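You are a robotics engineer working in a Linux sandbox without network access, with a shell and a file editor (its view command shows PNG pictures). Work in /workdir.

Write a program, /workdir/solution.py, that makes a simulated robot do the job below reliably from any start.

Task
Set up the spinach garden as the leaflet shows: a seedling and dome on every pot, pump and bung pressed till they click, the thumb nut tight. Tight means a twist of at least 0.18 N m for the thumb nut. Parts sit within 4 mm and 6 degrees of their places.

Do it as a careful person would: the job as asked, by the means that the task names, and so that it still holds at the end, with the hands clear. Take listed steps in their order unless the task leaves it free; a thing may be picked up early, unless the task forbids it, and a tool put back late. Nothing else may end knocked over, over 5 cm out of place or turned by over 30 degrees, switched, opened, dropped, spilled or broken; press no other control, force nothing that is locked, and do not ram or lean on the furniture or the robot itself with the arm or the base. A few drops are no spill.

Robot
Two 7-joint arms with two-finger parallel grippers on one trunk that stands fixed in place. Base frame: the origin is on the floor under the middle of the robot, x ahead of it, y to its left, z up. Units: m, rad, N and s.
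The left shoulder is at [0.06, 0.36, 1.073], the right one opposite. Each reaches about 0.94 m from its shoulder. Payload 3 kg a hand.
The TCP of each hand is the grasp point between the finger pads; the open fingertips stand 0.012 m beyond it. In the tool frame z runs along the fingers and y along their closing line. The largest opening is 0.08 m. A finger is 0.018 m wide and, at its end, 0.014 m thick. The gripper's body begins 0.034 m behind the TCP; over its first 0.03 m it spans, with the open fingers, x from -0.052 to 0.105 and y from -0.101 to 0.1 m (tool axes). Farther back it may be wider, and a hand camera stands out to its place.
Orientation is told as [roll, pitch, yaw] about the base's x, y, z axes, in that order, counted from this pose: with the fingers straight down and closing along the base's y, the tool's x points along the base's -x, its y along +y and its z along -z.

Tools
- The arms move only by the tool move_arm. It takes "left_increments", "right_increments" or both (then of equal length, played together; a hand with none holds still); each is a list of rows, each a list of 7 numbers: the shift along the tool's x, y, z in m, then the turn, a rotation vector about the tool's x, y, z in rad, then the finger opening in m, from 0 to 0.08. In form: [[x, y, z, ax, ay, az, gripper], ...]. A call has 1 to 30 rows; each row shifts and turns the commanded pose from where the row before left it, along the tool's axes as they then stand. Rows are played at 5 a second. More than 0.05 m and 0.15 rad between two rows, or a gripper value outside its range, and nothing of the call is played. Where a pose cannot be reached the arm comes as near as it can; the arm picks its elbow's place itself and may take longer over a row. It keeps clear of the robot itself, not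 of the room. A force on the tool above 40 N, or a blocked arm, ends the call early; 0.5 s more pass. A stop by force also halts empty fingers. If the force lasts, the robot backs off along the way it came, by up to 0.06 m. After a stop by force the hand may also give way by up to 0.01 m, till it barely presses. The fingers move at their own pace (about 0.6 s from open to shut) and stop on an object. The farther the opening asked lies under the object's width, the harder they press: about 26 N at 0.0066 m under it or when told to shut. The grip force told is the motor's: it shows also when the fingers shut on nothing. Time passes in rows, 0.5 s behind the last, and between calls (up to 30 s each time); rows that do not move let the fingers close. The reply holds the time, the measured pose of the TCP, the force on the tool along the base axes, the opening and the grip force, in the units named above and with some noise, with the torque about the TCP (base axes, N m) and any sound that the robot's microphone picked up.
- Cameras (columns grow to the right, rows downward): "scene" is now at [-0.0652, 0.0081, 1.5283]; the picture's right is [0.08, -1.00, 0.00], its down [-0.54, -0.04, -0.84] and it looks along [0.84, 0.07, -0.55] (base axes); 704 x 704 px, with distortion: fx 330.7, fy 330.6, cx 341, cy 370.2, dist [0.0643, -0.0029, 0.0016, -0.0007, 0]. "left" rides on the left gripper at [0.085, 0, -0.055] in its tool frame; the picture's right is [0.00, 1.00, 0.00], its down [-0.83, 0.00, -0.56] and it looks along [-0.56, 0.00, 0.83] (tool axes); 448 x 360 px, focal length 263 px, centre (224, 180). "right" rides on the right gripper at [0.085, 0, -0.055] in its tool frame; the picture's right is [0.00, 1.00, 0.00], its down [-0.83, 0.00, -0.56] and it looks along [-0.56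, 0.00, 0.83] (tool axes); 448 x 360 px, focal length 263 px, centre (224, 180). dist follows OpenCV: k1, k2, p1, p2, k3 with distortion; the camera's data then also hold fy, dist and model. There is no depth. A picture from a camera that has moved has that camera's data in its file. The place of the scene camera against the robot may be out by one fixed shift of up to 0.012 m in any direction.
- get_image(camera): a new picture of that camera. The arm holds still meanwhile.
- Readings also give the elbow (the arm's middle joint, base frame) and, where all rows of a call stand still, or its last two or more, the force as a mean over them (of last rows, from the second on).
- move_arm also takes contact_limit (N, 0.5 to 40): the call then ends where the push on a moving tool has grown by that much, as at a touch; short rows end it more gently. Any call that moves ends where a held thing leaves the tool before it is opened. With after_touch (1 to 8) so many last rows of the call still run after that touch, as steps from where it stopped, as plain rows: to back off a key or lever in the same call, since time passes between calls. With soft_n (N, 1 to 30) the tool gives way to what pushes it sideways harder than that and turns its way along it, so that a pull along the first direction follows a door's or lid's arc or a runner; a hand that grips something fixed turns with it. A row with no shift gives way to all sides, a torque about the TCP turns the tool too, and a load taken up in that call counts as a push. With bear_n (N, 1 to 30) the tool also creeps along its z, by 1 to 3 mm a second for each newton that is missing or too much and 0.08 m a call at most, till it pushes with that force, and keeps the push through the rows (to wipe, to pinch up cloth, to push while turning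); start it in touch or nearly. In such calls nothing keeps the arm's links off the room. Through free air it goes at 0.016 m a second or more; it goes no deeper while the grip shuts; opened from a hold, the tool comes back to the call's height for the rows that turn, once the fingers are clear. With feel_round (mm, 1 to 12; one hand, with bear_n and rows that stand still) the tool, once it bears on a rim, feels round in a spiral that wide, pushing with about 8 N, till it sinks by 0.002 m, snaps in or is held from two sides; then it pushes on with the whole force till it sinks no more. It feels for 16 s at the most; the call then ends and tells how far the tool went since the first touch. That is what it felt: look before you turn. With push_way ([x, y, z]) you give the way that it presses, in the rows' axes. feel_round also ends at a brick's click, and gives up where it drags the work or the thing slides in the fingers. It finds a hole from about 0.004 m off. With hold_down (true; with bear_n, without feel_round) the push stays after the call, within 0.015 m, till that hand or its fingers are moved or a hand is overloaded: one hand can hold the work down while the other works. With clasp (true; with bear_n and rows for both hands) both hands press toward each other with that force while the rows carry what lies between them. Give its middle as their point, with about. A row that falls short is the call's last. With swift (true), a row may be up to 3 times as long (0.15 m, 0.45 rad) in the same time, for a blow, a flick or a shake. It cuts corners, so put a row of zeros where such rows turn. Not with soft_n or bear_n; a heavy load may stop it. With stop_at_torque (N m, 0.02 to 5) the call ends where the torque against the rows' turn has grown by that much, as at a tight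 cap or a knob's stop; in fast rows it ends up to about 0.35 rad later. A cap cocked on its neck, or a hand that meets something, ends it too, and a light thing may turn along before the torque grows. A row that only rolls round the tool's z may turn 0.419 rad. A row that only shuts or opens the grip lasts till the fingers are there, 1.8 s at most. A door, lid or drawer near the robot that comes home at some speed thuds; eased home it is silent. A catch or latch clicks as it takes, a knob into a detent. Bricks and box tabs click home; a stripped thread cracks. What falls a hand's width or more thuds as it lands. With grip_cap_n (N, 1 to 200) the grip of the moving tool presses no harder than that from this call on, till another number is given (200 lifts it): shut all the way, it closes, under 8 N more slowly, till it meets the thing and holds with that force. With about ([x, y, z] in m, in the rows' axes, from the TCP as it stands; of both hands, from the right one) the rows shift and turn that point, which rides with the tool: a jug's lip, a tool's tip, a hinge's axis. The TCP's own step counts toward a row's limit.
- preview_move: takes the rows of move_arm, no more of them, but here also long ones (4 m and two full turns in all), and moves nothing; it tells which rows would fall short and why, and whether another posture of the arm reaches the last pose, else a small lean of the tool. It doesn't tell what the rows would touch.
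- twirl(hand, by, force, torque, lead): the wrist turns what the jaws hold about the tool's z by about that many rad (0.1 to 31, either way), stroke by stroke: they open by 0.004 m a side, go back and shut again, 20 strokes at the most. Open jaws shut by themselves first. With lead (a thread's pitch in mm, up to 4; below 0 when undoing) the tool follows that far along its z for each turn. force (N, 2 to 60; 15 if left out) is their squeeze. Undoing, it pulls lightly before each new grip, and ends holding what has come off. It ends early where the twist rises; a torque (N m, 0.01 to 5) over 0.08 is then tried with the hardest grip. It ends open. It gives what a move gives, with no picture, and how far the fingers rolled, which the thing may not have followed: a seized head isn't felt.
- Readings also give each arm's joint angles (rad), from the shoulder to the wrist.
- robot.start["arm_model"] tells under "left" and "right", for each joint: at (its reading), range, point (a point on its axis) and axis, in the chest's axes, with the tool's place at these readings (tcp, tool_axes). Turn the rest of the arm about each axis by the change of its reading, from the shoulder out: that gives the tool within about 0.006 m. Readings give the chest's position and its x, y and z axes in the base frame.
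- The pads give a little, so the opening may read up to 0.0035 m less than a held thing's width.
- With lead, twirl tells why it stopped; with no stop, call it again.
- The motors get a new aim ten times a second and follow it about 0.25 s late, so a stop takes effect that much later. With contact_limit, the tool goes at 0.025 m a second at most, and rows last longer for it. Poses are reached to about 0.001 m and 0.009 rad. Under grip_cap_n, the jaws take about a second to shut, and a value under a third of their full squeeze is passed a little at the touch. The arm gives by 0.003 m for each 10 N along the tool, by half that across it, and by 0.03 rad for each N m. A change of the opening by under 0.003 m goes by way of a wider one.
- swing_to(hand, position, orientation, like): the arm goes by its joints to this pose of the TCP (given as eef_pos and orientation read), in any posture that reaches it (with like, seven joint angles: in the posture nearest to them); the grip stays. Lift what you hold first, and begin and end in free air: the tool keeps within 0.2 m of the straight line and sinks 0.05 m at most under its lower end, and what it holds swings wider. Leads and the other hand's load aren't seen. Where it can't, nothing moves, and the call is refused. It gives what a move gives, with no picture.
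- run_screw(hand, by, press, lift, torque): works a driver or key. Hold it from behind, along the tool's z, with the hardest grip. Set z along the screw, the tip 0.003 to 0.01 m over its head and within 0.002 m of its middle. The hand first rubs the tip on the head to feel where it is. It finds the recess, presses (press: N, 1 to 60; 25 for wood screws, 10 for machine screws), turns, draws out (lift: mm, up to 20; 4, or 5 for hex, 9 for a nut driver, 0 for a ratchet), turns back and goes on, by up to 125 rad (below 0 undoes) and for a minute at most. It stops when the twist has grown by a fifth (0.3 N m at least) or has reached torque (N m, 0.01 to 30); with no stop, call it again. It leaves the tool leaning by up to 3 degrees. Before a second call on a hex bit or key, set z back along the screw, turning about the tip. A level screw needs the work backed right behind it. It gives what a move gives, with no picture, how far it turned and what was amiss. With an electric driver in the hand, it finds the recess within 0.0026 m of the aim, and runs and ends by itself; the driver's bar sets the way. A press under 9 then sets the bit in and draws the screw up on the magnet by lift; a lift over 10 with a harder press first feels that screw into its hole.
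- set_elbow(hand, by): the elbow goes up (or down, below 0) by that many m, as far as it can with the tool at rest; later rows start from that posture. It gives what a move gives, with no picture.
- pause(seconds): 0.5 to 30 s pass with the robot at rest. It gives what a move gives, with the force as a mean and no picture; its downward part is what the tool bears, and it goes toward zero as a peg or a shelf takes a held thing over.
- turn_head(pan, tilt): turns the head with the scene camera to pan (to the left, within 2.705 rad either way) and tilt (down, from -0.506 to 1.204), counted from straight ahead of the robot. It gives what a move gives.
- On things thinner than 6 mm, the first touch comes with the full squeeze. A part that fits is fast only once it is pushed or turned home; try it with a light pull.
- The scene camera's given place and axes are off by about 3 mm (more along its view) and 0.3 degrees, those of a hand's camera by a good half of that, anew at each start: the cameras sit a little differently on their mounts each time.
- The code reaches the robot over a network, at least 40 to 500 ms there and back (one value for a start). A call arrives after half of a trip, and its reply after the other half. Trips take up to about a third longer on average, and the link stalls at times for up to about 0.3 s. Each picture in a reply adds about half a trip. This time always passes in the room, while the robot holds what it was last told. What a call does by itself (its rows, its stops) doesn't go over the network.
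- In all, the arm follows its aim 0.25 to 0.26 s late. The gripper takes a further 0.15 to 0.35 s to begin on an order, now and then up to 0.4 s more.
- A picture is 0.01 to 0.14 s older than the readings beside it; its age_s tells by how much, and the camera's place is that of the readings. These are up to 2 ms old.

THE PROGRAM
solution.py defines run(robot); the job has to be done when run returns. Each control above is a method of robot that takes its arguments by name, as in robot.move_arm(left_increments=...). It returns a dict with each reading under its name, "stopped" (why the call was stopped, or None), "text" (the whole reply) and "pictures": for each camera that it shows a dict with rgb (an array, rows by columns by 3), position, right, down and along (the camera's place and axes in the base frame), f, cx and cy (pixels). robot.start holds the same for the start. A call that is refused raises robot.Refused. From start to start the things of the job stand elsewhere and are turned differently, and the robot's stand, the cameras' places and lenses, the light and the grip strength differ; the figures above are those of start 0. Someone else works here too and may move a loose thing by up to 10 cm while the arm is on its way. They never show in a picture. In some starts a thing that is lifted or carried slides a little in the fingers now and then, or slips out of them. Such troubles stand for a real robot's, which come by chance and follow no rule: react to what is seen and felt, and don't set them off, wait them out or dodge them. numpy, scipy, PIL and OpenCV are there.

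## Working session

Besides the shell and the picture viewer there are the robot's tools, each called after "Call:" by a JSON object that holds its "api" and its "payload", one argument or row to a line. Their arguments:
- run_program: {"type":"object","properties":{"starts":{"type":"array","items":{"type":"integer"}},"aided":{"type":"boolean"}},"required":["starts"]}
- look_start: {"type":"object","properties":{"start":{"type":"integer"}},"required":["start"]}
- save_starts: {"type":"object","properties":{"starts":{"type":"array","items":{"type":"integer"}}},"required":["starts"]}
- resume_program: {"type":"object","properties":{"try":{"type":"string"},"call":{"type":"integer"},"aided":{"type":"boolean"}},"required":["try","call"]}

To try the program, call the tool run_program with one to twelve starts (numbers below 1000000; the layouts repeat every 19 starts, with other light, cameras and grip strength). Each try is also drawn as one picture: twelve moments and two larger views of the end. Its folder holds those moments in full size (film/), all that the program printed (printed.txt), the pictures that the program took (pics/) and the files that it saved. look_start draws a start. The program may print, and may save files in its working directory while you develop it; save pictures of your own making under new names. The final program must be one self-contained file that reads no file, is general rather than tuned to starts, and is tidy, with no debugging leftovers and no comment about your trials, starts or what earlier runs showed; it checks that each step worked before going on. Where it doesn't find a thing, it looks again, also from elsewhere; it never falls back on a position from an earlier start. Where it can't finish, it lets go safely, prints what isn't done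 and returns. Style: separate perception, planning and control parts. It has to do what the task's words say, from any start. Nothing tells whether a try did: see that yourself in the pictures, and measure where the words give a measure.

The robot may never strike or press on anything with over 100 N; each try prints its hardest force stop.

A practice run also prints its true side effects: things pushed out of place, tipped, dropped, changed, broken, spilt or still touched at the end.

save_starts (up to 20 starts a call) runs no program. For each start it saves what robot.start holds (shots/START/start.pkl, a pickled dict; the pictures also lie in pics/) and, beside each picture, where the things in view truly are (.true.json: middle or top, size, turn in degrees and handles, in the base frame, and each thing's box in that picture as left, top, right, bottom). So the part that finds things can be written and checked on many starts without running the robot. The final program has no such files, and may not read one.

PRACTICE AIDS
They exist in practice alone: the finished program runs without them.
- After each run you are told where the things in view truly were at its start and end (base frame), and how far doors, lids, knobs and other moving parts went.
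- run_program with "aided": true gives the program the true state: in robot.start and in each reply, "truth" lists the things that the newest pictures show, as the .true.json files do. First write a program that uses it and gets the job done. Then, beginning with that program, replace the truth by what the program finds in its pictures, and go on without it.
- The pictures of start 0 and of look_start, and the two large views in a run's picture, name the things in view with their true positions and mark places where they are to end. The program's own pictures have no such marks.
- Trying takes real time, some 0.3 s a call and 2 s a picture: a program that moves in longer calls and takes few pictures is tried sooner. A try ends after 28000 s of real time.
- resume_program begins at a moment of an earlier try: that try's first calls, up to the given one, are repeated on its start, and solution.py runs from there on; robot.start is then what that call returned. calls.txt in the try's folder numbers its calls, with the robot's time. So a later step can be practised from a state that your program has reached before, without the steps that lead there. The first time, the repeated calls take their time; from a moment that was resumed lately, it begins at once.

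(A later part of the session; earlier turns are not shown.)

```bash
cd /workdir; cat src/c_perception.py
```

```text
# =============================================================================
# Perception
# =============================================================================

# The hand camera in the tool frame: its axes are the picture's right, down and along.
CAMERA = Pose([0.085, 0, -0.0558], np.array([[0, -0.8269, -0.5624], [1, 0, 0], [0, -0.5624, 0.8269]]))
# Dark outline of one finger pad in the tool frame, with the fingers wide open.
PAD_OUTLINE = MM * np.array([
    (9, 38.66, 9.05), (9, 49.62, 9.03), (9, 49.21, -5.46), (-9, 48.27, -5.77), (-9, 40.39, -5.58), (-9, 40.22, 0.97)])
WIDE_OPEN = 0.08

# How loosely a fit may move a pose: shifts along, and turns about, x, y and z.
ON_LEVEL = np.array([0.02, 0.02, 1e-6, 1e-6, 1e-6, 0.1])
ANY_WAY = np.array([0.01, 0.01, 0.01, 0.1, 0.1, 0.1])
IN_PADS = np.array([0.004, 0.001, 0.004, 0.02, 0.1, 0.05])
FINGERS_PLAY = np.array([0.0002, 0.0005, 0.0002, 0.005, 0.002, 0.005])
SLIDING = np.array([0.0007, 0.0005, 0.002, 0.005, 0.03, 0.005])
ON_TENON = np.array([0.005, 0.005, 0.0003, 0.03, 0.03, 0.05])
SURE = 0.55     # share of an outline that has to match for a thing to count as seen

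COLOURS = {
    "black": lambda r, g, b, level: max(r, g, b) < 0.62 * level,
    "pale": lambda r, g, b, level: r + g + b > 1.7 * level and b > 0.45 * max(r, g),
    "green": lambda r, g, b, level: g > 0.95 * r and g > 1.6 * b,
    "blue": lambda r, g, b, level: b > 1.25 * r,
    "red": lambda r, g, b, level: r > 1.9 * g,
    "brown": lambda r, g, b, level: r > 1.08 * g and g < 0.8 * level,
}


def covered(points, eye, covers):
    """Which points lie behind one of the covers, each a shape and its pose."""
    hidden = np.zeros(len(points), bool)
    sight = (points - eye) / np.linalg.norm(points - eye, axis=1, keepdims=True)
    for shape, pose in covers:
        near = ~hidden & (np.linalg.norm(np.cross(sight, pose @ shape.middle - eye), axis=1) < shape.radius)
        if near.any():
            back = pose.inverse()
            hidden[near] = shape.hides(back @ points[near], back @ eye)
    return hidden


class View:
    """One picture of a hand camera, with the camera's place in the base frame."""

    BINS = 8

    def __init__(self, picture, opening, mount):
        left, _, right = np.linalg.svd(np.array([picture[axis] for axis in ("right", "down", "along")]).T)
        told = Pose(picture["position"], left @ right)
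        self.tool = told @ CAMERA.inverse()
        self.camera = told @ mount
        self.focal = float(picture["f"])
        self.centre = np.array([picture["cx"], picture["cy"]]) - 0.5
        self.rgb = np.asarray(picture["rgb"])
        self.image = cv2.GaussianBlur(self.rgb.astype(np.float32), (0, 0), 0.7)
        self.size = np.array(self.image.shape[1::-1])
        self.level = float(np.median(self.image[..., 1]))
        self.clear = self.mask_fingers(opening)
        self.responses = None

    def project(self, points):
        local = (points - self.camera.p) @ self.camera.R
        return local[..., :2] / np.maximum(local[..., 2:], 0.005) * self.focal + self.centre

    def mask_fingers(self, opening):
        clear = np.zeros(self.image.shape[:2], np.uint8)
        clear[3:-3, 3:-3] = 1
        pad = [(y, z) for y in (-2, 15.5) for z in (-7, 10.5)]
        shank = [(6, -5), (15.5, -5), (18, -35), (32, -35)]
        for side in (-1, 1):
            for section in (pad, shank):
                corners = [(x * MM, side * (opening / 2 + y * MM), z * MM) for x in (-10, 10) for y, z in section]
                pixels = np.round(self.project(self.tool @ corners)).astype(np.int32)
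                cv2.fillConvexPoly(clear, cv2.convexHull(pixels), 0)
        return clear

    def shows(self, pixels):
        column, row = np.moveaxis(np.clip(np.round(pixels), 0, self.size - 1).astype(int), -1, 0)
        return self.clear[row, column] > 0

    def edge_pixels(self, points, directions):
        """Pixels of edge points, and the edges' normals in the picture."""
        pixels = self.project(points)
        along = self.project(points + 0.1 * MM * directions) - pixels
        along /= np.linalg.norm(along, axis=1, keepdims=True) + 1e-12
        return pixels, np.c_[-along[:, 1], along[:, 0]]

    def nearest_edges(self, pixels, normals, reach):
        """For each pixel: how far along its normal an edge lies, and how plain it is (0 to 1)."""
        steps = np.arange(-reach - 1, reach + 1.01, 0.5)
        along = np.c_[-normals[:, 1], normals[:, 0]]
        profile = 0
        for side in (-1, 0, 1):
            grid = (pixels[:, None] + normals[:, None] * steps[:, None] + side * along[:, None]).astype(np.float32)
            profile = profile + cv2.remap(self.image, grid[..., 0], grid[..., 1], cv2.INTER_LINEAR,
                                          borderMode=cv2.BORDER_REPLICATE) / 3
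        slope = np.linalg.norm(profile[:, 2:] - profile[:, :-2], axis=2)
        steps, inner = steps[1:-1], slope[:, 1:-1]
        peaks = (inner >= slope[:, 2:]) & (inner >= slope[:, :-2])
        merit = np.where(peaks, np.sqrt(inner) * np.exp(-(steps[1:-1] / reach) ** 2), 0)
        rows, best = np.arange(len(pixels)), merit.argmax(1) + 1
        before, peak, after = (slope[rows, best + shift] for shift in (-1, 0, 1))
        offsets = steps[best] + np.clip(0.25 * (before - after) / np.minimum(before - 2 * peak + after, -1e-6), -1, 1)
        contrast = peak / (profile[rows, best + 1].mean(1) + 25)
        return offsets, np.where(merit.max(1) > 0, np.clip((contrast - 0.02) / 0.05, 0, 1), 0)

    @classmethod
    def bins_of(cls, normals):
        return np.round(np.arctan2(normals[:, 1], normals[:, 0]) * cls.BINS / np.pi).astype(int) % cls.BINS

    def edge_responses(self):
        """For each of some normal directions: how plain an edge runs near each pixel."""
        if self.responses is None:
            gx, gy = (cv2.Sobel(self.image, cv2.CV_32F, *order, scale=1 / 8) for order in ((1, 0), (0, 1)))
            scale = self.image.mean(2) + 25
            angles = np.arange(self.BINS) * np.pi / self.BINS
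            slopes = [np.linalg.norm(np.cos(a) * gx + np.sin(a) * gy, axis=2) / scale for a in angles]
            self.responses = []
            for index, slope in enumerate(slopes):
                plain = np.clip((slope - 2 * slopes[index - self.BINS // 2] - 0.01) / 0.06, 0, 1)
                spread = cv2.GaussianBlur(cv2.dilate(plain, np.ones((3, 3))), (0, 0), 1.2)
                self.responses.append(np.where(self.clear, spread, 0.25))
            self.responses = np.array(self.responses, np.float32)
        return self.responses

    def uncovered(self, points, covers):
        """Which points lie in the picture, behind neither the fingers nor one of the covering shapes."""
        seen = self.shows(self.project(points))
        seen[seen] = ~covered(points[seen], self.camera.p, covers)
        return seen

    def has_colour(self, shape, pose, covers=()):
        """Whether the shape's colour shows where the pose puts it."""
        if shape.colour is None:
            return True
        spots = pose @ shape.spots
        pixels = np.round(self.project(spots[self.uncovered(spots, covers)])).astype(int)
        if len(pixels) == 0:
            return False
        return bool(COLOURS[shape.colour](*np.median(self.image[pixels[:, 1], pixels[:, 0]], axis=0), self.level))


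class Sighting:
    """A fitted pose, the share of its outline that the picture bears out, and the share that is in view.

    Its merit is low as well where only the edges of one direction match, as on any straight thing.
    """

    def __init__(self, pose, match=0.0, in_view=0.0, crosswise=1.0):
        self.pose, self.match, self.in_view = pose, match, in_view
        self.merit = match * min(1.0, 0.4 + in_view) * min(1.0, 0.5 + crosswise)


def robust_step(slopes, offsets, weights, leeway, drift, reach):
    """Least-squares step that brings model edges onto picture edges, held back by the leeway."""
    step = np.zeros(len(leeway))
    for _ in range(5):
        trust = weights / (1 + ((offsets - slopes @ step) / (0.3 * reach)) ** 2)
        normal = slopes.T @ (slopes * trust[:, None]) + np.diag(leeway ** -2.0)
        step = np.linalg.solve(normal, slopes.T @ (trust * offsets) - drift / leeway ** 2)
    return step


def visible_outline(view, shape, pose, covers=()):
    """Edge points and directions of a shape in the base frame, and the share of them in view."""
    points, directions = shape.outline(pose.inverse() @ view.camera.p)
    points, directions = pose @ points, directions @ pose.R.T
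    seen = view.uncovered(points, covers)
    return points[seen], directions[seen], float(seen.mean()) if len(seen) else 0.0


def edge_equations(view, shape, pose, covers, axes, reach):
    """For each edge point in view: how it moves with the pose, how far its edge is, how plain; and the share in view."""
    points, directions, in_view = visible_outline(view, shape, pose, covers)
    if len(points) < 12:
        return np.zeros((0, 6)), np.zeros(0), np.zeros(0), in_view
    pixels, normals = view.edge_pixels(points, directions)
    motions = [np.tile(axis, (len(points), 1)) for axis in axes.R.T] + [np.cross(axis, points - axes.p) for axis in axes.R.T]
    slopes = np.array([((view.project(points + 1e-6 * m) - pixels) * normals).sum(1) / 1e-6 for m in motions]).T
    if shape.is_round:
        spin = axes.R.T @ pose.R[:, 2]
        slopes[:, 3:] -= np.outer(slopes[:, 3:] @ spin, spin)
    return slopes, *view.nearest_edges(pixels, normals, reach), in_view


def fit(view, shape, pose, leeway=ON_LEVEL, frame=None, covers=(), reaches=(5, 3, 2, 1.5), also=()):
    """Refines a pose on the edges in a view, and `also` in others; `covers` are shapes that may stand in front."""
    frame = frame or Pose(pose.p)
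    start, drift = pose, np.zeros(6)
    for reach in reaches:
        *columns, in_view = zip(*[edge_equations(one, shape, pose, covers, frame @ Pose(drift[:3]), reach) for one in (view, *also)])
        slopes, offsets, weights = (np.concatenate(column) for column in columns)
        if len(offsets) == 0:
            return Sighting(pose)
        step = robust_step(slopes, offsets, weights, leeway, drift, reach)
        drift = drift + step
        pose = start.nudged(drift, frame)
    found = np.minimum(2 * weights, 1) * (np.abs(offsets - slopes @ step) < 0.9)
    lengthwise = np.abs(slopes[:, :3] @ frame.R.T @ pose.R[:, 2]) < 0.15 * np.linalg.norm(slopes[:, :3], axis=1)
    return Sighting(pose, float(found.mean()), max(in_view), float(found[~lengthwise].sum() / max(1, (~lengthwise).sum())))


def fit_fallen(views, shape, pose, covers):
    """A pose refined on several views: in the attitude given, or in another if that fits much better."""
    level = fit(views[0], shape, pose, covers=covers, also=views[1:])
    free = fit(views[0], shape, pose, ANY_WAY, covers=covers, reaches=(8, 5, 3, 2, 2, 1.5), also=views[1:])
    return free if free.match > level.match + 0.12 else level


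def outline_scores(view, shape, pose, shifts, covers=()):
    """How well the picture's edges agree with the shape at each of some shifts of its pose."""
    points, directions = shape.outline(pose.inverse() @ view.camera.p)
    points, directions = pose @ points, directions @ pose.R.T
    seen = ~covered(points, view.camera.p, covers)
    points, directions = points[seen], directions[seen]
    if len(points) == 0:
        return np.zeros(len(shifts))
    stride = max(1, len(points) // 120)
    points, directions = points[::stride], directions[::stride]
    bins = View.bins_of(view.edge_pixels(points, directions)[1])
    local, steps = (np.float32(v @ view.camera.R).T for v in (points - view.camera.p, shifts))
    scale = np.float32(view.focal) / np.maximum(local[2] + steps[2][:, None], np.float32(0.005))
    column, row = (np.clip((local[k] + steps[k][:, None]) * scale + np.float32(view.centre[k] + 0.5),
                           0, int(view.size[k]) - 1).astype(np.int32) for k in (0, 1))
    return view.edge_responses()[bins, row, column].mean(1)


def search(view, shape, guess, radius, turn=0.0, covers=(), ground=None, keep=4):
    """Sightings of a shape within a radius and a turn of a guess, the best first.

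    They have the guess's tilt, and its height unless a ground is given for them to rest on.
    """
    pitch = 2.5 * np.linalg.norm(guess @ shape.middle - view.camera.p) / view.focal
    extent = np.abs((shape.hull @ guess.R.T)[:, :2]).max()
    count = int(turn * extent / pitch / 1.5)
    tiles = int(np.ceil(radius / max(0.045 if ground else 0.03, extent)))
    half = radius / tiles
    offsets = np.linspace(-half, half, 2 * int(np.ceil(half / pitch)) + 1)
    middles = (2 * np.arange(tiles) + 1 - tiles) * half
    level_shifts = np.array([(x, y, 0) for x in offsets for y in offsets])
    hits = []
    for x, y in itertools.product(middles, middles):
        for yaw in np.linspace(-turn, turn, 2 * count + 1) if count else [0.0]:
            pose = Pose(guess.p + (x, y, 0), rotation(z=yaw) @ guess.R)
            shifts = ground.rest(shape, pose, level_shifts) if ground else level_shifts
            scores = outline_scores(view, shape, pose, shifts, () if ground else covers)
            hits += [(scores[i], pose.moved(*shifts[i])) for i in np.argsort(-scores)[:12]]
    marks = shape.hull[:: len(shape.hull) // 8]
    tried, found = [], []
    for _, pose in sorted(hits, key=lambda hit: -hit[0]):
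        pixels = view.project(pose @ marks)
        if all(np.linalg.norm(pixels - other, axis=1).max() > 6 for other in tried) and view.has_colour(shape, pose, covers):
            tried.append(pixels)
            found.append(fit(view, shape, pose, covers=covers))
            if len(found) == keep:
                break
    return sorted(found, key=lambda sighting: -sighting.merit)


def attitudes(shape, propped):
    """The ways in which a dropped part may come to rest, each with how far it may be turned: flat on the
    ground, upright first, or else propped up on something."""
    if shape in (DECK, LAMP):
        slants = [(x, 0) for x in (-0.33, -0.15, 0.15, 0.33)] + [(0, y) for y in (-0.45, -0.2, 0.2, 0.45)]
        return [(rotation(x, y), 0.4) for x, y in slants] if propped else [(rotation(), 0.9)]
    if propped:
        return [(rotation(y=tilt), np.pi) for tilt in ((0.2, 0.45, 0.9, 1.15, 1.35, 1.8) if shape is POST else (0.45, 1.0, 2.0))]
    sides = [rotation(y=QUARTER - {POT: 0.27, STICK: 0.09}.get(shape, 0))] + [rotation(x=QUARTER)] * (shape is PUMP)
    return [(rotation(), 0 if shape.is_round else QUARTER)] + [(side, np.pi) for side in sides]


def locate(view, shape, guess, covers=(), plain=0.8):
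    """Sighting of a thing that is where it was thought to be, or very near."""
    found = [fit(view, shape, guess, covers=covers)]
    if found[0].match < plain:
        found += search(view, shape, guess, 0.007, 0.0 if shape.is_round else 0.04, covers)
    return max(found, key=lambda sighting: sighting.merit)


class Imprint:
    """The edges of a part as the hand camera saw them when it was grasped; they move only if the part slides."""

    def __init__(self, view, shape, grip, covers=()):
        pose = fit(view, shape, view.tool @ grip, IN_PADS, view.tool, covers).pose
        points, directions, _ = visible_outline(view, shape, pose, covers)
        pixels, normals = view.edge_pixels(points, directions)
        offsets, weights = view.nearest_edges(pixels, normals, 2)
        telling = (weights > 0.7) & (np.abs(normals[:, 1]) > 0.5)
        self.pixels, self.normals = (pixels + offsets[:, None] * normals)[telling], normals[telling]

    def holds(self, view):
        """Whether those edges are still there, give or take the fingers' sideways play."""
        if len(self.pixels) < 4:
            return False
        shares = []
        for play in (0, -1, 1):
            offsets, weights = view.nearest_edges(self.pixels + (play, 0), self.normals, 2)
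            shares.append(np.mean((np.abs(offsets) < 1) & (weights > 0.2)))
        print("    rest", round(max(shares), 2), len(self.pixels))  # DEV
        return max(shares) > 0.66


def slid_grip(view, shape, grip, least):
    """The pose in the tool frame of a part that has slid down or swung in the fingers; None if it shows no such change."""
    held = view.tool @ grip
    shifts = np.array([(0, 0, -z) for z in np.arange(-3, 35 if shape is POST else 14, 0.6) * MM])
    hits = []
    for swing in np.arange(-0.3, 0.301, 0.01 if shape.radius > 0.06 else 0.03):
        pose = held.nudged(np.array([0, 0, 0, 0, swing, 0]), view.tool)
        scores = outline_scores(view, shape, pose, shifts)
        hits.append((scores.max(), pose.moved(*shifts[scores.argmax()])))
    found = [fit(view, shape, pose, SLIDING, view.tool, reaches=(3, 2, 1.5)) for _, pose in sorted(hits, key=lambda hit: -hit[0])[:6]]
    best, unmoved = max(found, key=lambda sighting: sighting.merit), fit(view, shape, held, FINGERS_PLAY, view.tool, reaches=(2, 1.5))
    print("    slid", np.round((best.pose.p - held.p) * 1000, 1), round(turn_between(best.pose, held), 3), round(best.merit, 2), round(unmoved.merit, 2))  # DEV
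    moved = np.linalg.norm(best.pose.p - held.p) > 2 * MM or turn_between(best.pose, held) > 0.05
    return view.tool.inverse() @ best.pose if moved and best.merit > max(least, unmoved.merit + 0.15) else None


def mount_from_fingers(picture, opening):
    """How a hand camera sits on its mount, from where its wide open finger pads show; None if unclear."""
    edges = [line_samples(*(np.array(ends) + [0, (opening - WIDE_OPEN) / 2, 0]) * [1, side, 1], spacing=0.6 * MM, most=14)
             for side in (-1, 1) for ends in zip(PAD_OUTLINE, PAD_OUTLINE[1:])]
    view = View(picture, opening, Pose())
    told = view.camera
    points = view.tool @ np.vstack([edge[0][2:-2] for edge in edges])
    directions = np.vstack([edge[1][2:-2] for edge in edges]) @ view.tool.R.T
    normals = view.edge_pixels(points, directions)[1]

    def pixels_at(drift):
        view.camera = told @ Pose(drift[:3], rotation(*drift[3:]))
        return view.project(points)

    def darkness(drift):
        pixels = pixels_at(drift)
        inward = normals * np.sign((points - view.tool.p) @ view.tool.R[:, 1])[:, None]
        sides = [np.clip(pixels + 2 * way * inward, 0, view.size - 1).astype(int) for way in (-1, 1)]
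        outer, inner = (view.image[side[:, 1], side[:, 0]].sum(1) + 30 for side in sides)
        return np.minimum(np.log(outer / inner), 0.6).mean()

    across, along = np.arange(-5, 5.1) * MM, np.arange(-7, 7.1) * MM
    drift = max((np.array([x, y, z, 0, 0, 0]) for x in across for y in across for z in along), key=darkness)
    leeway = np.array([0.003, 0.003, 0.003, 0.0005, 0.0005, 0.002])
    for reach in (3, 2, 1.5):
        pixels = pixels_at(drift)
        offsets, weights = view.nearest_edges(pixels, normals, reach)
        slopes = np.array([((pixels_at(drift + 1e-6 * e) - pixels) * normals).sum(1) / 1e-6 for e in np.eye(6)]).T
        step = robust_step(slopes, offsets, weights, leeway, drift, reach)
        drift = drift + step
    if np.mean((weights > 0.5) & (np.abs(offsets - slopes @ step) < 0.7)) < 0.7:
        return None
    return Pose(drift[:3], rotation(*drift[3:]))
```

```bash
cd /workdir; cat src/d_planning.py src/e_arm.py
```

```text
# =============================================================================
# Planning
# =============================================================================

TABLE, TABLE_FRONT = 0.74, 0.535
SHOULDERS = {"left": np.array([0.06, 0.36, 1.073]), "right": np.array([0.06, -0.36, 1.073])}
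EASY_STRETCH, FULL_STRETCH = 0.70, 0.715
TIP = 12 * MM           # from the TCP to the fingertips
FINGER_ROOM = 14 * MM   # by which the fingers open wider than a part
WAY_MARGIN = 12 * MM    # kept under hand and part on their way
RIGHTING_LEANS = (0.5, 0.62, 0.75)  # of the tool against a part that is being stood up
TOPPLED = 0.7           # tilt beyond which a part lies


def stretch(side, tool):
    """How far the wrist is from the shoulder when the tool has this pose (or each of an array of places)."""
    to_shoulder = SHOULDERS[side] - tool @ (0, 0, -0.207)
    across = to_shoulder - (to_shoulder @ tool.R[:, 2])[..., None] * tool.R[:, 2]
    return np.linalg.norm(to_shoulder - 0.088 * across / np.linalg.norm(across, axis=-1, keepdims=True), axis=-1)


def can_reach(side, tool):
    """Whether an arm can take a pose, without overturning its wrist or swinging its elbow far out."""
    x, y, _ = tool.p - SHOULDERS[side]
    inward = 1 if side == "right" else -1
    return bool(-2.0 < (heading(tool) - np.arctan2(y, x)) * inward < 3.45 and tool.R[1, 2] * inward < 0.45
                and stretch(side, tool) <= FULL_STRETCH)


def lean_to_reach(side, point, yaw, least=0.0, most=0.5):
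    """The smallest lean ahead with which the arm reaches a point at ease."""
    for lean in np.arange(least, most, 0.025):
        if stretch(side, tool_pose(point, yaw, lean)) <= EASY_STRETCH:
            return float(lean)
    return most


def viewpoint(side, target, distance, yaw=0.0, lean=0.0):
    """Tool pose from which the hand camera has a point in its middle; leaning more if reach asks for it."""
    while True:
        camera = tool_pose((0, 0, 0), yaw, lean) @ CAMERA
        tool = tool_pose(np.asarray(target) - distance * camera.R[:, 2] - camera.p, yaw, lean)
        if yaw != 0 or lean > 0.5 or stretch(side, tool) <= EASY_STRETCH:
            return tool
        lean += 0.05


class Relief:
    """Heights of the table and of all that stands on it, on a grid."""

    CORNER, CELL, CELLS = np.array([0.3, -0.8]), 2 * MM, np.array([450, 800])

    def __init__(self, things):
        self.exact = np.full(self.CELLS, TABLE)
        for shape, pose in things:
            points = pose @ shape.skin(1.4 * MM if shape.radius < 0.2 else 1.9 * MM)
            np.maximum.at(self.exact, self.cells(points), points[:, 2])
        self.padded = cv2.dilate(self.exact, np.ones((5, 5)))

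    def cells(self, points):
        index = np.clip(((points[..., :2] - self.CORNER) / self.CELL).astype(int), 0, self.CELLS - 1)
        return index[..., 0], index[..., 1]

    def depths(self, points, padded=False):
        """How far each point lies under the surface; `padded` makes all things 4 mm wider each side."""
        return (self.padded if padded else self.exact)[self.cells(points)] - points[..., 2]

    def clear_height(self, tool, body):
        """The lowest height at which a tool, with these points in its frame, is clear of everything."""
        return float(self.depths(tool.at_height(0) @ body, padded=True).max())

    def clear_heights(self, axes, body, xs, ys):
        """That height for a tool with given axes near each node of a grid."""
        points = body @ axes.T
        points = points[np.argsort(points[:, 2])]
        underside = points[np.unique(np.round(points[:, :2] / 0.008) @ (1000, 1), return_index=True)[1]]
        nodes = np.stack(np.meshgrid(xs, ys, [0.0], indexing="ij"), -1)
        return cv2.dilate(self.depths(nodes + underside, padded=True).max(-1), np.ones((3, 3)))

    def crowding(self, tool, opening):
        """How much of the hand would meet something at this pose, and how much would come close."""
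        points = tool @ hand_points(opening)
        return [int((self.depths(points, padded) > 0).sum()) for padded in (False, True)]

    def rest(self, shape, pose, shifts=np.zeros((1, 3))):
        """The level shifts of a part, each with the rise or drop that sets it down on the surface."""
        points = pose @ shape.skin(shape.radius / 12)
        points = points[points[:, 2] <= np.median(points[:, 2])]
        points = points[:: max(1, len(points) // 150)]
        return np.c_[shifts[:, :2], self.depths(points + shifts[:, None] * (1, 1, 0)).max(1)]


def turning(start, goal, share):
    """The tool's axes a share of the way through a turn, going the way round that the wrist can."""
    if abs(heading(goal) - heading(start)) > 2.4:
        middle = tool_pose(start.p, (heading(goal) + heading(start)) / 2)
        start, goal, share = (start, middle, 2 * share) if share < 0.5 else (middle, goal, 2 * share - 1)
    return between(start, goal, share).R


def plan_route(side, start, goal, body, load, relief, floor):
    """Start, two corners and goal of a route that is short and low, and takes the load over clear ground.

    The hand turns between the two corners.
    """
    pitch, turn = 0.01, max(turn_between(start, goal), abs(heading(goal) - heading(start)))
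    xs = np.arange(0.46, 0.97, pitch)
    ys = np.arange(max(min(start.p[1], goal.p[1]) - 0.1, -0.56), max(start.p[1], goal.p[1]) + 0.1, pitch)
    x, y = np.meshgrid(xs, ys, indexing="ij")
    costs = []
    for share in np.linspace(0, 1, 2 + int(turn / 0.4)):
        axes = turning(start, goal, share)
        heights = np.maximum(relief.clear_heights(axes, body, xs, ys) + WAY_MARGIN, floor)
        cost = heights - floor + 0.03 + 0.3 * (stretch(side, Pose(np.dstack([x, y, heights]), axes)) > EASY_STRETCH + 0.005)
        if len(load):
            outline = load @ axes.T * (1, 1, 0)
            cost += 0.15 * (relief.clear_heights(np.eye(3), outline, xs, ys) > TABLE + 0.03)
            cost += 0.3 * (x + outline[:, 0].mean() < TABLE_FRONT + 0.065)
        costs.append(cost)

    def leg(a, b, cost, least=0.0):
        points = a[..., None, :] + (np.arange(24)[:, None] + 0.5) / 24 * (b - a)[..., None, :]
        nodes = np.clip(np.round((points - (xs[0], ys[0])) / pitch).astype(int), 0, np.array(cost.shape) - 1)
        length = np.linalg.norm(b - a, axis=-1)
        return cost[nodes[..., 0], nodes[..., 1]].mean(-1) * np.maximum(length, least) + 4e-4 * (length > 0)

    corners = np.vstack([start.p[:2], goal.p[:2], np.dstack([x, y])[2::3, ::3].reshape(-1, 2)])
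    total = (leg(corners[0], corners, costs[0])[:, None] + leg(corners, corners[1], costs[-1])
             + leg(corners[:, None], corners, np.max(costs, axis=0), 0.04 * turn))
    return corners[[0, *np.unravel_index(total.argmin(), total.shape), 1]], turn


def plan_way(side, start, goal, hand, load, relief, floor):
    """Tool poses from over the start to over the goal, above `floor` only where the points of hand and load need it."""
    body = np.vstack([hand, load])
    route, turn = plan_route(side, start, goal, body, load, relief, floor)
    poses = [start]
    for index, (a, b) in enumerate(zip(route, route[1:])):
        rows = int(np.ceil(max(np.linalg.norm(b - a) / 0.033, turn / 0.12 * (index == 1))))
        for share in np.linspace(0, 1, 4 * rows + 1)[1:]:
            poses.append(Pose([*(a + share * (b - a)), 0], turning(start, goal, np.clip(index - 1 + share, 0, 1))))
    heights = np.maximum([relief.clear_height(pose, body) + WAY_MARGIN for pose in poses], floor)
    heights = ndimage.maximum_filter1d(heights, 9)[::4]
    heights = ndimage.grey_closing(np.r_[[start.p[2]] * 3, heights, [goal.p[2]] * 3], 3)[3:-3]
    heights = np.maximum(heights, np.minimum(np.maximum.accumulate(heights), goal.p[2]))
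    return [pose.at_height(height) for pose, height in zip(poses[::4], heights)]


ANY_TURN = sorted(np.arange(-15, 17) * np.pi / 16, key=abs)
QUARTER_TURNS, HALF_TURNS, NO_TURN = [0.0, -QUARTER, QUARTER, np.pi], [0.0, np.pi], [0.0]


class Handling:
    """How a kind of part is held and set in. Lengths are given in mm.

    point: where the TCP goes, in the part's frame; width: the part's width there;
    yaw, lean: of the tool against the part; top: height that open fingers must clear;
    entry: how far over its seat the part first meets the rim of its place;
    hover: how far over its seat it is carried; play: how far off it may be and still go in;
    grips, seats: the turns of the part after which it can be held, and set in, the same way;
    squeeze: the most that the fingers may press on it, in N;
    waists: other heights at which it can be held when it has fallen over, with its width there.
    """

    def __init__(self, side, point, width, yaw, lean, top, entry, hover, play,
                 grips=ANY_TURN, seats=ANY_TURN, squeeze=200, waists=()):
        self.side, self.yaw, self.lean, self.squeeze = side, yaw, lean, squeeze
        self.point, self.width, self.top = np.array(point) * MM, width * MM, top * MM
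        self.entry, self.hover, self.play = entry * MM, hover * MM, play * MM
        self.grips, self.seats, self.waists = grips, seats, np.array(waists) * MM
        self.opening = self.width + FINGER_ROOM


HANDLING = {
    PUMP: Handling("right", (0, 0, 43.5), 9.8, 0, 0, 44, 8, 85, 1.2, seats=HALF_TURNS),
    DECK: Handling("left", (*DECK_HANDLE, 22), 11.4, -QUARTER, 0, 28, 10, 30, 1.0, HALF_TURNS, NO_TURN),
    STICK: Handling("right", (0, 0, 64.5), 18.4, 0, 0.15, 66, 50.5, 80, 0.9, waists=[(57, 18.4), (25, 9.4)]),
    BUNG: Handling("right", (0, 0, 22), 33.4, 0, 0, 19, 8, 30, 0.9, waists=[(13, 33.4)]),
    POT: Handling("right", (0, 0, 49.3), 34.4, QUARTER, 0, 45, 32, 58, 2.0, waists=[(18, 31.2)]),
    SEEDLING: Handling("right", (0, 0, 55.5), 24, QUARTER, 0, 70, 42, 62, 2.0, squeeze=12, waists=[(36, 23.5), (16, 23)]),
    DOME: Handling("right", (0, 0, 40), 44.2, QUARTER, 0, 50, 10, 48, 1.2, squeeze=10, waists=[(26, 44.2)]),
    POST: Handling("right", (0, 0, 174), 17.5, 0, 0.3, 205, 50, 95, 0.9, QUARTER_TURNS, QUARTER_TURNS,
                   waists=[(95, 17.5), (140, 17.5), (50, 17.5), (15, 17.5)]),
    LAMP: Handling("left", (46, 0, 16), 32.1, 0, 0.1, 18, 16.5, 45, 1.2, NO_TURN, NO_TURN),
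    NUT: Handling("right", (0, 0, 17), 28.8, 0, 0, 16, 11, 45, 1.0, waists=[(10, 28.8)]),
}

# Heights of the seats in the tank's frame, in mm.
PUMP_SEAT, DECK_SEAT, POST_SEAT = 8, LEDGE_HEIGHT, 26
BUNG_SEAT, STICK_SEAT, POT_SEAT = DECK_TOP - 7.8, DECK_TOP - 50.5, DECK_TOP - 32.2
SEEDLING_SEAT, DOME_SEAT, LAMP_SEAT = POT_SEAT + 3, POT_SEAT + 35.1, POST_SEAT + 175.4
NUT_SEAT = LAMP_SEAT + 18


class Step:
    """One part of the leaflet: its shape, which one of its kind, and its seat in the tank's frame."""

    def __init__(self, shape, place, height, number=0):
        self.shape, self.number, self.handling = shape, number, HANDLING[shape]
        self.seat = upright(place[0] * MM, place[1] * MM, height * MM)
        self.name = shape.name + (f" {number + 1}" if len(TRAY_PLACES.get(shape, ())) > 1 else "")


def leaflet_steps():
    steps = [Step(PUMP, CRADLE, PUMP_SEAT), Step(DECK, (0, 0), DECK_SEAT),
             Step(STICK, STICK_HOLE, STICK_SEAT), Step(BUNG, BUNG_HOLE, BUNG_SEAT)]
    for shape, height in ((POT, POT_SEAT), (SEEDLING, SEEDLING_SEAT), (DOME, DOME_SEAT)):
        steps += [Step(shape, hole, height, number) for number, hole in enumerate(POT_HOLES)]
    return steps + [Step(POST, SOCKET, POST_SEAT), Step(LAMP, (SOCKET[0] - LAMP_HOLE[0], 0), LAMP_SEAT),
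                    Step(NUT, SOCKET, NUT_SEAT)]


class Layout:
    """Where everything is thought to be: loose parts in the base frame, fitted ones on their seats."""

    def __init__(self, steps, tank, tray, deck):
        self.tank, self.tray, self.mat = tank, tray, deck
        self.loose = {step: self.home(step) for step in steps}
        self.fitted = []

    def home(self, step):
        """Where the kit has a part laid out."""
        if step.shape is DECK:
            return self.mat
        if step.shape is LAMP:
            return (self.mat @ upright(0.152)).at_height(TABLE + LAMP_LEVEL)
        return self.tray @ upright(*np.array(TRAY_PLACES[step.shape][step.number]) * MM)

    def has(self, shape):
        return any(step.shape is shape for step in self.fitted)

    def tank_shape(self):
        return GARDEN if self.has(DECK) else TANK

    def parts(self, but=None):
        """Shapes and poses of the loose parts, and of those fitted to the tank with its deck."""
        placed = {**self.loose, **{step: self.tank @ step.seat for step in self.fitted if step.shape is not DECK}}
        return [(step.shape, pose) for step, pose in placed.items() if step is not but]

    def things(self, but=None):
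        return self.parts(but) + [(self.tank_shape(), self.tank), (BARE_TRAY, self.tray)]

    def relief(self, but=None, others=()):
        leaves = [(LEAVES, pose) for shape, pose in self.parts(but) if shape is SEEDLING]
        return Relief([*self.things(but), *leaves, (MAT, self.mat), *others])

    def spare_places(self, step):
        """Level places where a part might be set down, its own first."""
        if step.shape in (DECK, LAMP):
            return [self.home(step)]
        homes = [self.tray @ upright(x * MM, y * MM) for shape in (POT, DOME, PUMP, NUT, BUNG) for x, y in TRAY_PLACES[shape]]
        behind = [self.tank @ upright(x, y) for x in (0.15, 0.19, 0.23) for y in (-0.07, -0.03)]
        return sorted(homes, key=lambda place: apart(place, self.home(step))) + behind

    def work_place(self):
        """Where the tank is worked on: square, between tray and mat, and within reach of both hands."""
        tray_edge, mat_edge = (self.tray @ (0.03, 0.137, 0))[1], (self.mat @ (-0.05, -0.135, 0))[1]
        y = min((tray_edge + mat_edge) / 2, tray_edge + 0.150)
        return upright(self.tray.p[0] + 0.03, y, TABLE, (self.tray.yaw + self.mat.yaw) / 4)

    def tank_is_astray(self):
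        place = self.work_place()
        return apart(self.tank, place) > 0.04 or abs(self.tank.yaw - place.yaw) > 0.35

    def uppermost(self):
        """The fitted parts on the deck that have nothing on them yet, and the lamp."""
        tops = {tuple(step.seat.p[:2]): step for step in self.fitted if step.shape not in (PUMP, DECK)}
        return list(tops.values())

    def review_poses(self):
        """Poses of the right hand from which its camera sees the whole garden."""
        high = 0.08 * self.has(POST)
        return [tool_pose(self.tank @ (x, y, z + high), yaw, lean) for x, y, z, yaw, lean in (
            (-0.05, 0, 0.22, 0.0, 0.3), (0.02, -0.12, 0.26, QUARTER, 0.0), (-0.05, 0.08, 0.2, 0.0, 0.2))]

    def parking(self, side):
        """Where a hand waits, clear of the other one; from there the right camera sees the tank."""
        if side == "left":
            return tool_pose((self.mat.p[0] - 0.05, self.mat.p[1] + 0.06, TABLE + 0.25))
        return tool_pose((self.tank.p[0] + 0.03, self.tank.p[1] - 0.27, TABLE + 0.29), QUARTER)


class Grasp:
    """A tool pose, the point of the part that it holds, and the part's width there."""

    def __init__(self, tool, point, width):
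        self.tool, self.point, self.width, self.opening = tool, point, width, width + FINGER_ROOM

    def is_like(self, other):
        return turn_between(self.tool, other.tool) < 0.3 and apart(self.tool, other.tool) < 0.012


def awkwardness(side, tool, opening, relief):
    """What speaks against a tool pose, the weightiest first: the arm cannot take it, things in the way, things close by."""
    return [False, *relief.crowding(tool, opening)] if can_reach(side, tool) else [True, 0, 0]


def least_awkward(costs):
    """Index of the best choice; the first and natural one may have things close by."""
    return 0 if not any(costs[0][:-1]) else costs.index(min(costs))


def standing_grasps(how, part):
    point, slant = part @ how.point, part.R @ rotation(z=-part.yaw)
    for turn in how.grips:
        yaw = wrap(part.yaw + how.yaw + turn)
        lean = lean_to_reach(how.side, point, yaw, how.lean, 0.45) if abs(yaw) < 0.8 else 0.0
        yield Grasp(Pose(point, slant @ tool_pose(point, yaw, lean).R), how.point, how.width)


def lying_grasps(how, part, ground):
    """Grasps of a toppled part: slanting from its top end, so that it can be stood up, or else anywhere along it."""
    toward = np.arctan2(part.R[1, 2], part.R[0, 2])
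    holds = [(how.point[2] - 2 * MM, how.width, toward, lean - part.tilt) for lean in RIGHTING_LEANS]
    holds += [(z, width, toward + turn, lean) for lean in (0.0, 0.3, -0.4, -0.75)
              for z, width in [*how.waists, (how.point[2], how.width)] for turn in (0, np.pi)]
    for z, width, yaw, lean in holds:
        x, y, height = part @ (0, 0, z)
        under_tcp = -(hand_points(width + FINGER_ROOM) @ tool_pose((0, 0, 0), yaw, lean).R[2]).min()
        if ground + under_tcp < height + 8 * MM:
            yield Grasp(tool_pose((x, y, max(height, ground + under_tcp + 1.5 * MM)), yaw, lean), np.array([0, 0, z]), width)


def plan_grasp(step, part, relief, failed=()):
    """A grasp of a part from a side that is free, and unlike those that failed; None if it is out of reach."""
    how = step.handling
    if part.tilt < TOPPLED:
        choices = list(standing_grasps(how, part))
    else:
        choices = list(lying_grasps(how, part, (part @ step.shape.hull)[:, 2].min()))
    costs = []
    for grasp in choices:
        beyond, blocked, close = awkwardness(how.side, grasp.tool, grasp.opening, relief)
        costs.append([beyond, sum(map(grasp.is_like, failed)), blocked, close])
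        if not any(costs[-1]):
            break
    return choices[least_awkward(costs)] if costs and not min(costs)[0] else None


def headroom(step, part):
    """How far the open fingers must rise from their grasp to be clear of a part."""
    return step.handling.top + TIP - step.handling.point[2] + 0.03 * np.sin(part.tilt)


def squared_grip(how, point, tool, part):
    """The part's pose in the tool frame once the pads have squared it and centred this point of it."""
    grip = tool.inverse() @ part
    if how.grips is ANY_TURN:
        across = (0, 1, 0) - grip.R[1, 2] * grip.R[:, 2]
    else:
        across = max((grip.R @ rotation(z=how.yaw + turn) @ (0, 1, 0) for turn in how.grips), key=lambda axis: axis[1])
    R = rotation(*np.cross(across, (0, 1, 0))) @ grip.R
    return Pose((grip @ point) * (1, 0, 1) - R @ point, R)


def handiest_first(how, places, grip):
    """Poses of a held part, sorted by how near they bring the hand to its usual heading, or if it slants, to straight ahead."""
    def offset(place):
        tool = place @ grip.inverse()
        return abs(heading(tool) - (how.yaw if tool.R[2, 2] < -0.97 else 0.0))

    return sorted(places, key=offset)


def plan_seating(how, seat, grip, opening, relief):
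    """A seat's pose, turned so that the hand that holds the part has room and reach; and whether it has."""
    choices = handiest_first(how, [seat @ upright(yaw=turn) for turn in how.seats], grip)
    costs = [awkwardness(how.side, choice @ grip.inverse(), opening, relief) for choice in choices]
    best = least_awkward(costs)
    return choices[best], not any(costs[best][:2])


def plan_setting_down(step, grip, opening, attitude, layout):
    """Where a held part can be set down for a better grip: standing if that can be done, else lying as it was
    taken, turned so that it can be stood up from there."""
    how, shape, relief = step.handling, step.shape, layout.relief(but=step)
    laid = rotation(z=np.pi - np.arctan2(attitude[1, 2], attitude[0, 2])) @ attitude
    for lying, spot in itertools.product((False, True), layout.spare_places(step)):
        if shape in (DECK, LAMP):
            return spot
        if lying:
            places = [Pose(spot.p - R @ shape.middle, R) for R in (rotation(z=turn) @ laid for turn in (0.0, -0.5, -1.0, -1.5))]
            places = [place.moved(z=spot.p[2] - (place @ shape.hull)[:, 2].min()) for place in places]
        else:
            places = handiest_first(how, [spot @ upright(yaw=turn) for turn in ANY_TURN[::3]], grip)
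        for place in places:
            if (relief.depths(place @ shape.hull, padded=True).max() < MM
                    and not any(awkwardness(how.side, place @ grip.inverse(), opening, relief))):
                again = plan_grasp(step, place, relief)
                if (again and not any(awkwardness(how.side, again.tool, again.opening, relief))
                        and again.tool.R[:, 2] @ place.R[:, 2] < -0.7):
                    return place
    raise Trouble("there is no room to set it down")


def next_offset(misses, play):
    """Where a hole most likely is, from where it was thought to be, given the offsets at which it was missed."""
    steps = np.arange(-12, 13) * play / 3
    grid = np.array([(x, y) for x in steps for y in steps])
    chance = (1 + (grid ** 2).sum(1) / (1.5 * play) ** 2) ** -2.0
    for miss in misses:
        chance[np.linalg.norm(grid - miss, axis=1) < play] *= 0.1
    within = np.linalg.norm(grid[:, None] - grid, axis=2) < 0.8 * play
    return grid[np.argmax(within @ chance)]
# =============================================================================
# Control: one arm
# =============================================================================

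def rows_between(start, goal, opening, step):
    """Rows of move_arm for a straight way from one tool pose to another."""
    shift, turn = goal.p - start.p, rotation_vector(start.R.T @ goal.R)
    count = int(max(1, np.ceil(np.linalg.norm(shift) / step), np.ceil(np.linalg.norm(turn) / 0.14)))
    return [[*map(float, (start.R @ rotation(*(turn * k / count))).T @ shift / count),
             *map(float, turn / count), float(opening)] for k in range(count)]


class Arm:
    """An arm with its gripper and its hand camera.

    Rows count from the commanded pose, round which the joints stick and slip. So that pose is
    kept as `aim`, and only drawn a little toward each reading.
    """

    def __init__(self, robot, side):
        self.robot, self.side = robot, side
        self.opening = WIDE_OPEN
        self.mount = Pose()
        self.clicked = False
        self.held_width = None
        self.note(robot.start)
        self.aim = self.pose

    def note(self, reply):
        def read(name):
            return reply[f"{self.side}_{name}"]

        self.pose = Pose(read("eef_pos"), Rotation.from_euler("xyz", read("orientation")).as_matrix() @ FINGERS_DOWN)
        self.width, self.twist = read("gripper_width"), -float(self.pose.R[:, 2] @ read("moment"))
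        self.stopped = reply.get("stopped")
        for sound in re.findall("snap|click|pop", str(reply.get("heard"))):
            self.clicked = sound != "pop"

    def play(self, rows, trim=0.0, **options):
        """Plays rows till one is stopped; `trim` is how far the aim is then drawn toward the reading."""
        for first in range(0, len(rows), 30):
            batch = rows[first:first + 30]
            self.note(self.robot.move_arm(**{f"{self.side}_increments": batch}, **options))
            for row in batch:
                self.aim = self.aim @ Pose(row[:3], rotation(*row[3:6]))
            if self.stopped or np.linalg.norm(self.pose.p - self.aim.p) > 0.008:
                self.aim = self.pose
            if self.held_width and (self.width < 0.25 * self.held_width or "left the" in str(self.stopped)):
                self.held_width = None
                raise Trouble("it slipped out of the fingers")
            if self.stopped:
                return
        error = np.r_[self.pose.p - self.aim.p, rotation_vector(self.pose.R @ self.aim.R.T)]
        self.aim = self.aim.nudged(trim * error, Pose(self.aim.p))

    def still(self, count):
        return [[0.0] * 6 + [float(self.opening)]] * count

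    def move(self, *goals, opening=None, step=0.04, rest=0):
        """Goes through free air by way of the given poses."""
        if opening is not None:
            self.opening = opening
        at, rows = self.aim, []
        for goal in goals:
            at, rows = goal, rows + rows_between(at, goal, self.opening, step)
        self.play(rows + self.still(rest), trim=0.12)
        if self.stopped or np.linalg.norm(self.pose.p - goals[-1].p) > 0.008:
            raise Trouble(f"the {self.side} arm did not get where it was sent ({self.stopped or 'out of reach'})")

    def rise(self, height, step=0.02):
        self.move(self.aim.at_height(height), step=step)

    def descend(self, *legs, limit=3.0):
        """Goes straight down leg by leg, each a height and a row length; True if it touched something."""
        at, rows = self.aim, []
        for height, step in legs:
            if height < at.p[2]:
                rows += rows_between(at, at.at_height(height), self.opening, step)
                at = at.at_height(height)
        self.stopped = None
        self.play(rows, trim=0.3, contact_limit=limit)
        if self.stopped:
            self.aim = at.at_height(self.pose.p[2])
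        return bool(self.stopped)

    def roll(self, angle, step, lead=0.0, **options):
        """Turns clockwise about the fingers' axis, following a thread of this pitch."""
        count = int(np.ceil(abs(angle) / step))
        row = [0.0, 0.0, float(lead * angle / count / (2 * np.pi)), 0.0, 0.0, float(angle / count), float(self.opening)]
        self.play([row] * count + self.still(2), **options)

    def set_fingers(self, opening, squeeze=200):
        self.opening, self.held_width = opening, None
        self.play(self.still(1), grip_cap_n=squeeze)

    def grasp(self, width, squeeze=200):
        """Shuts the fingers on a thing of this width."""
        self.set_fingers(0.0, squeeze)
        if not -5 * MM < self.width - width < 2.5 * MM:
            raise Trouble("the fingers did not close on it")
        self.held_width = self.width

    def look(self):
        return View(self.robot.get_image(camera=self.side)["pictures"][self.side], self.width, self.mount)
```

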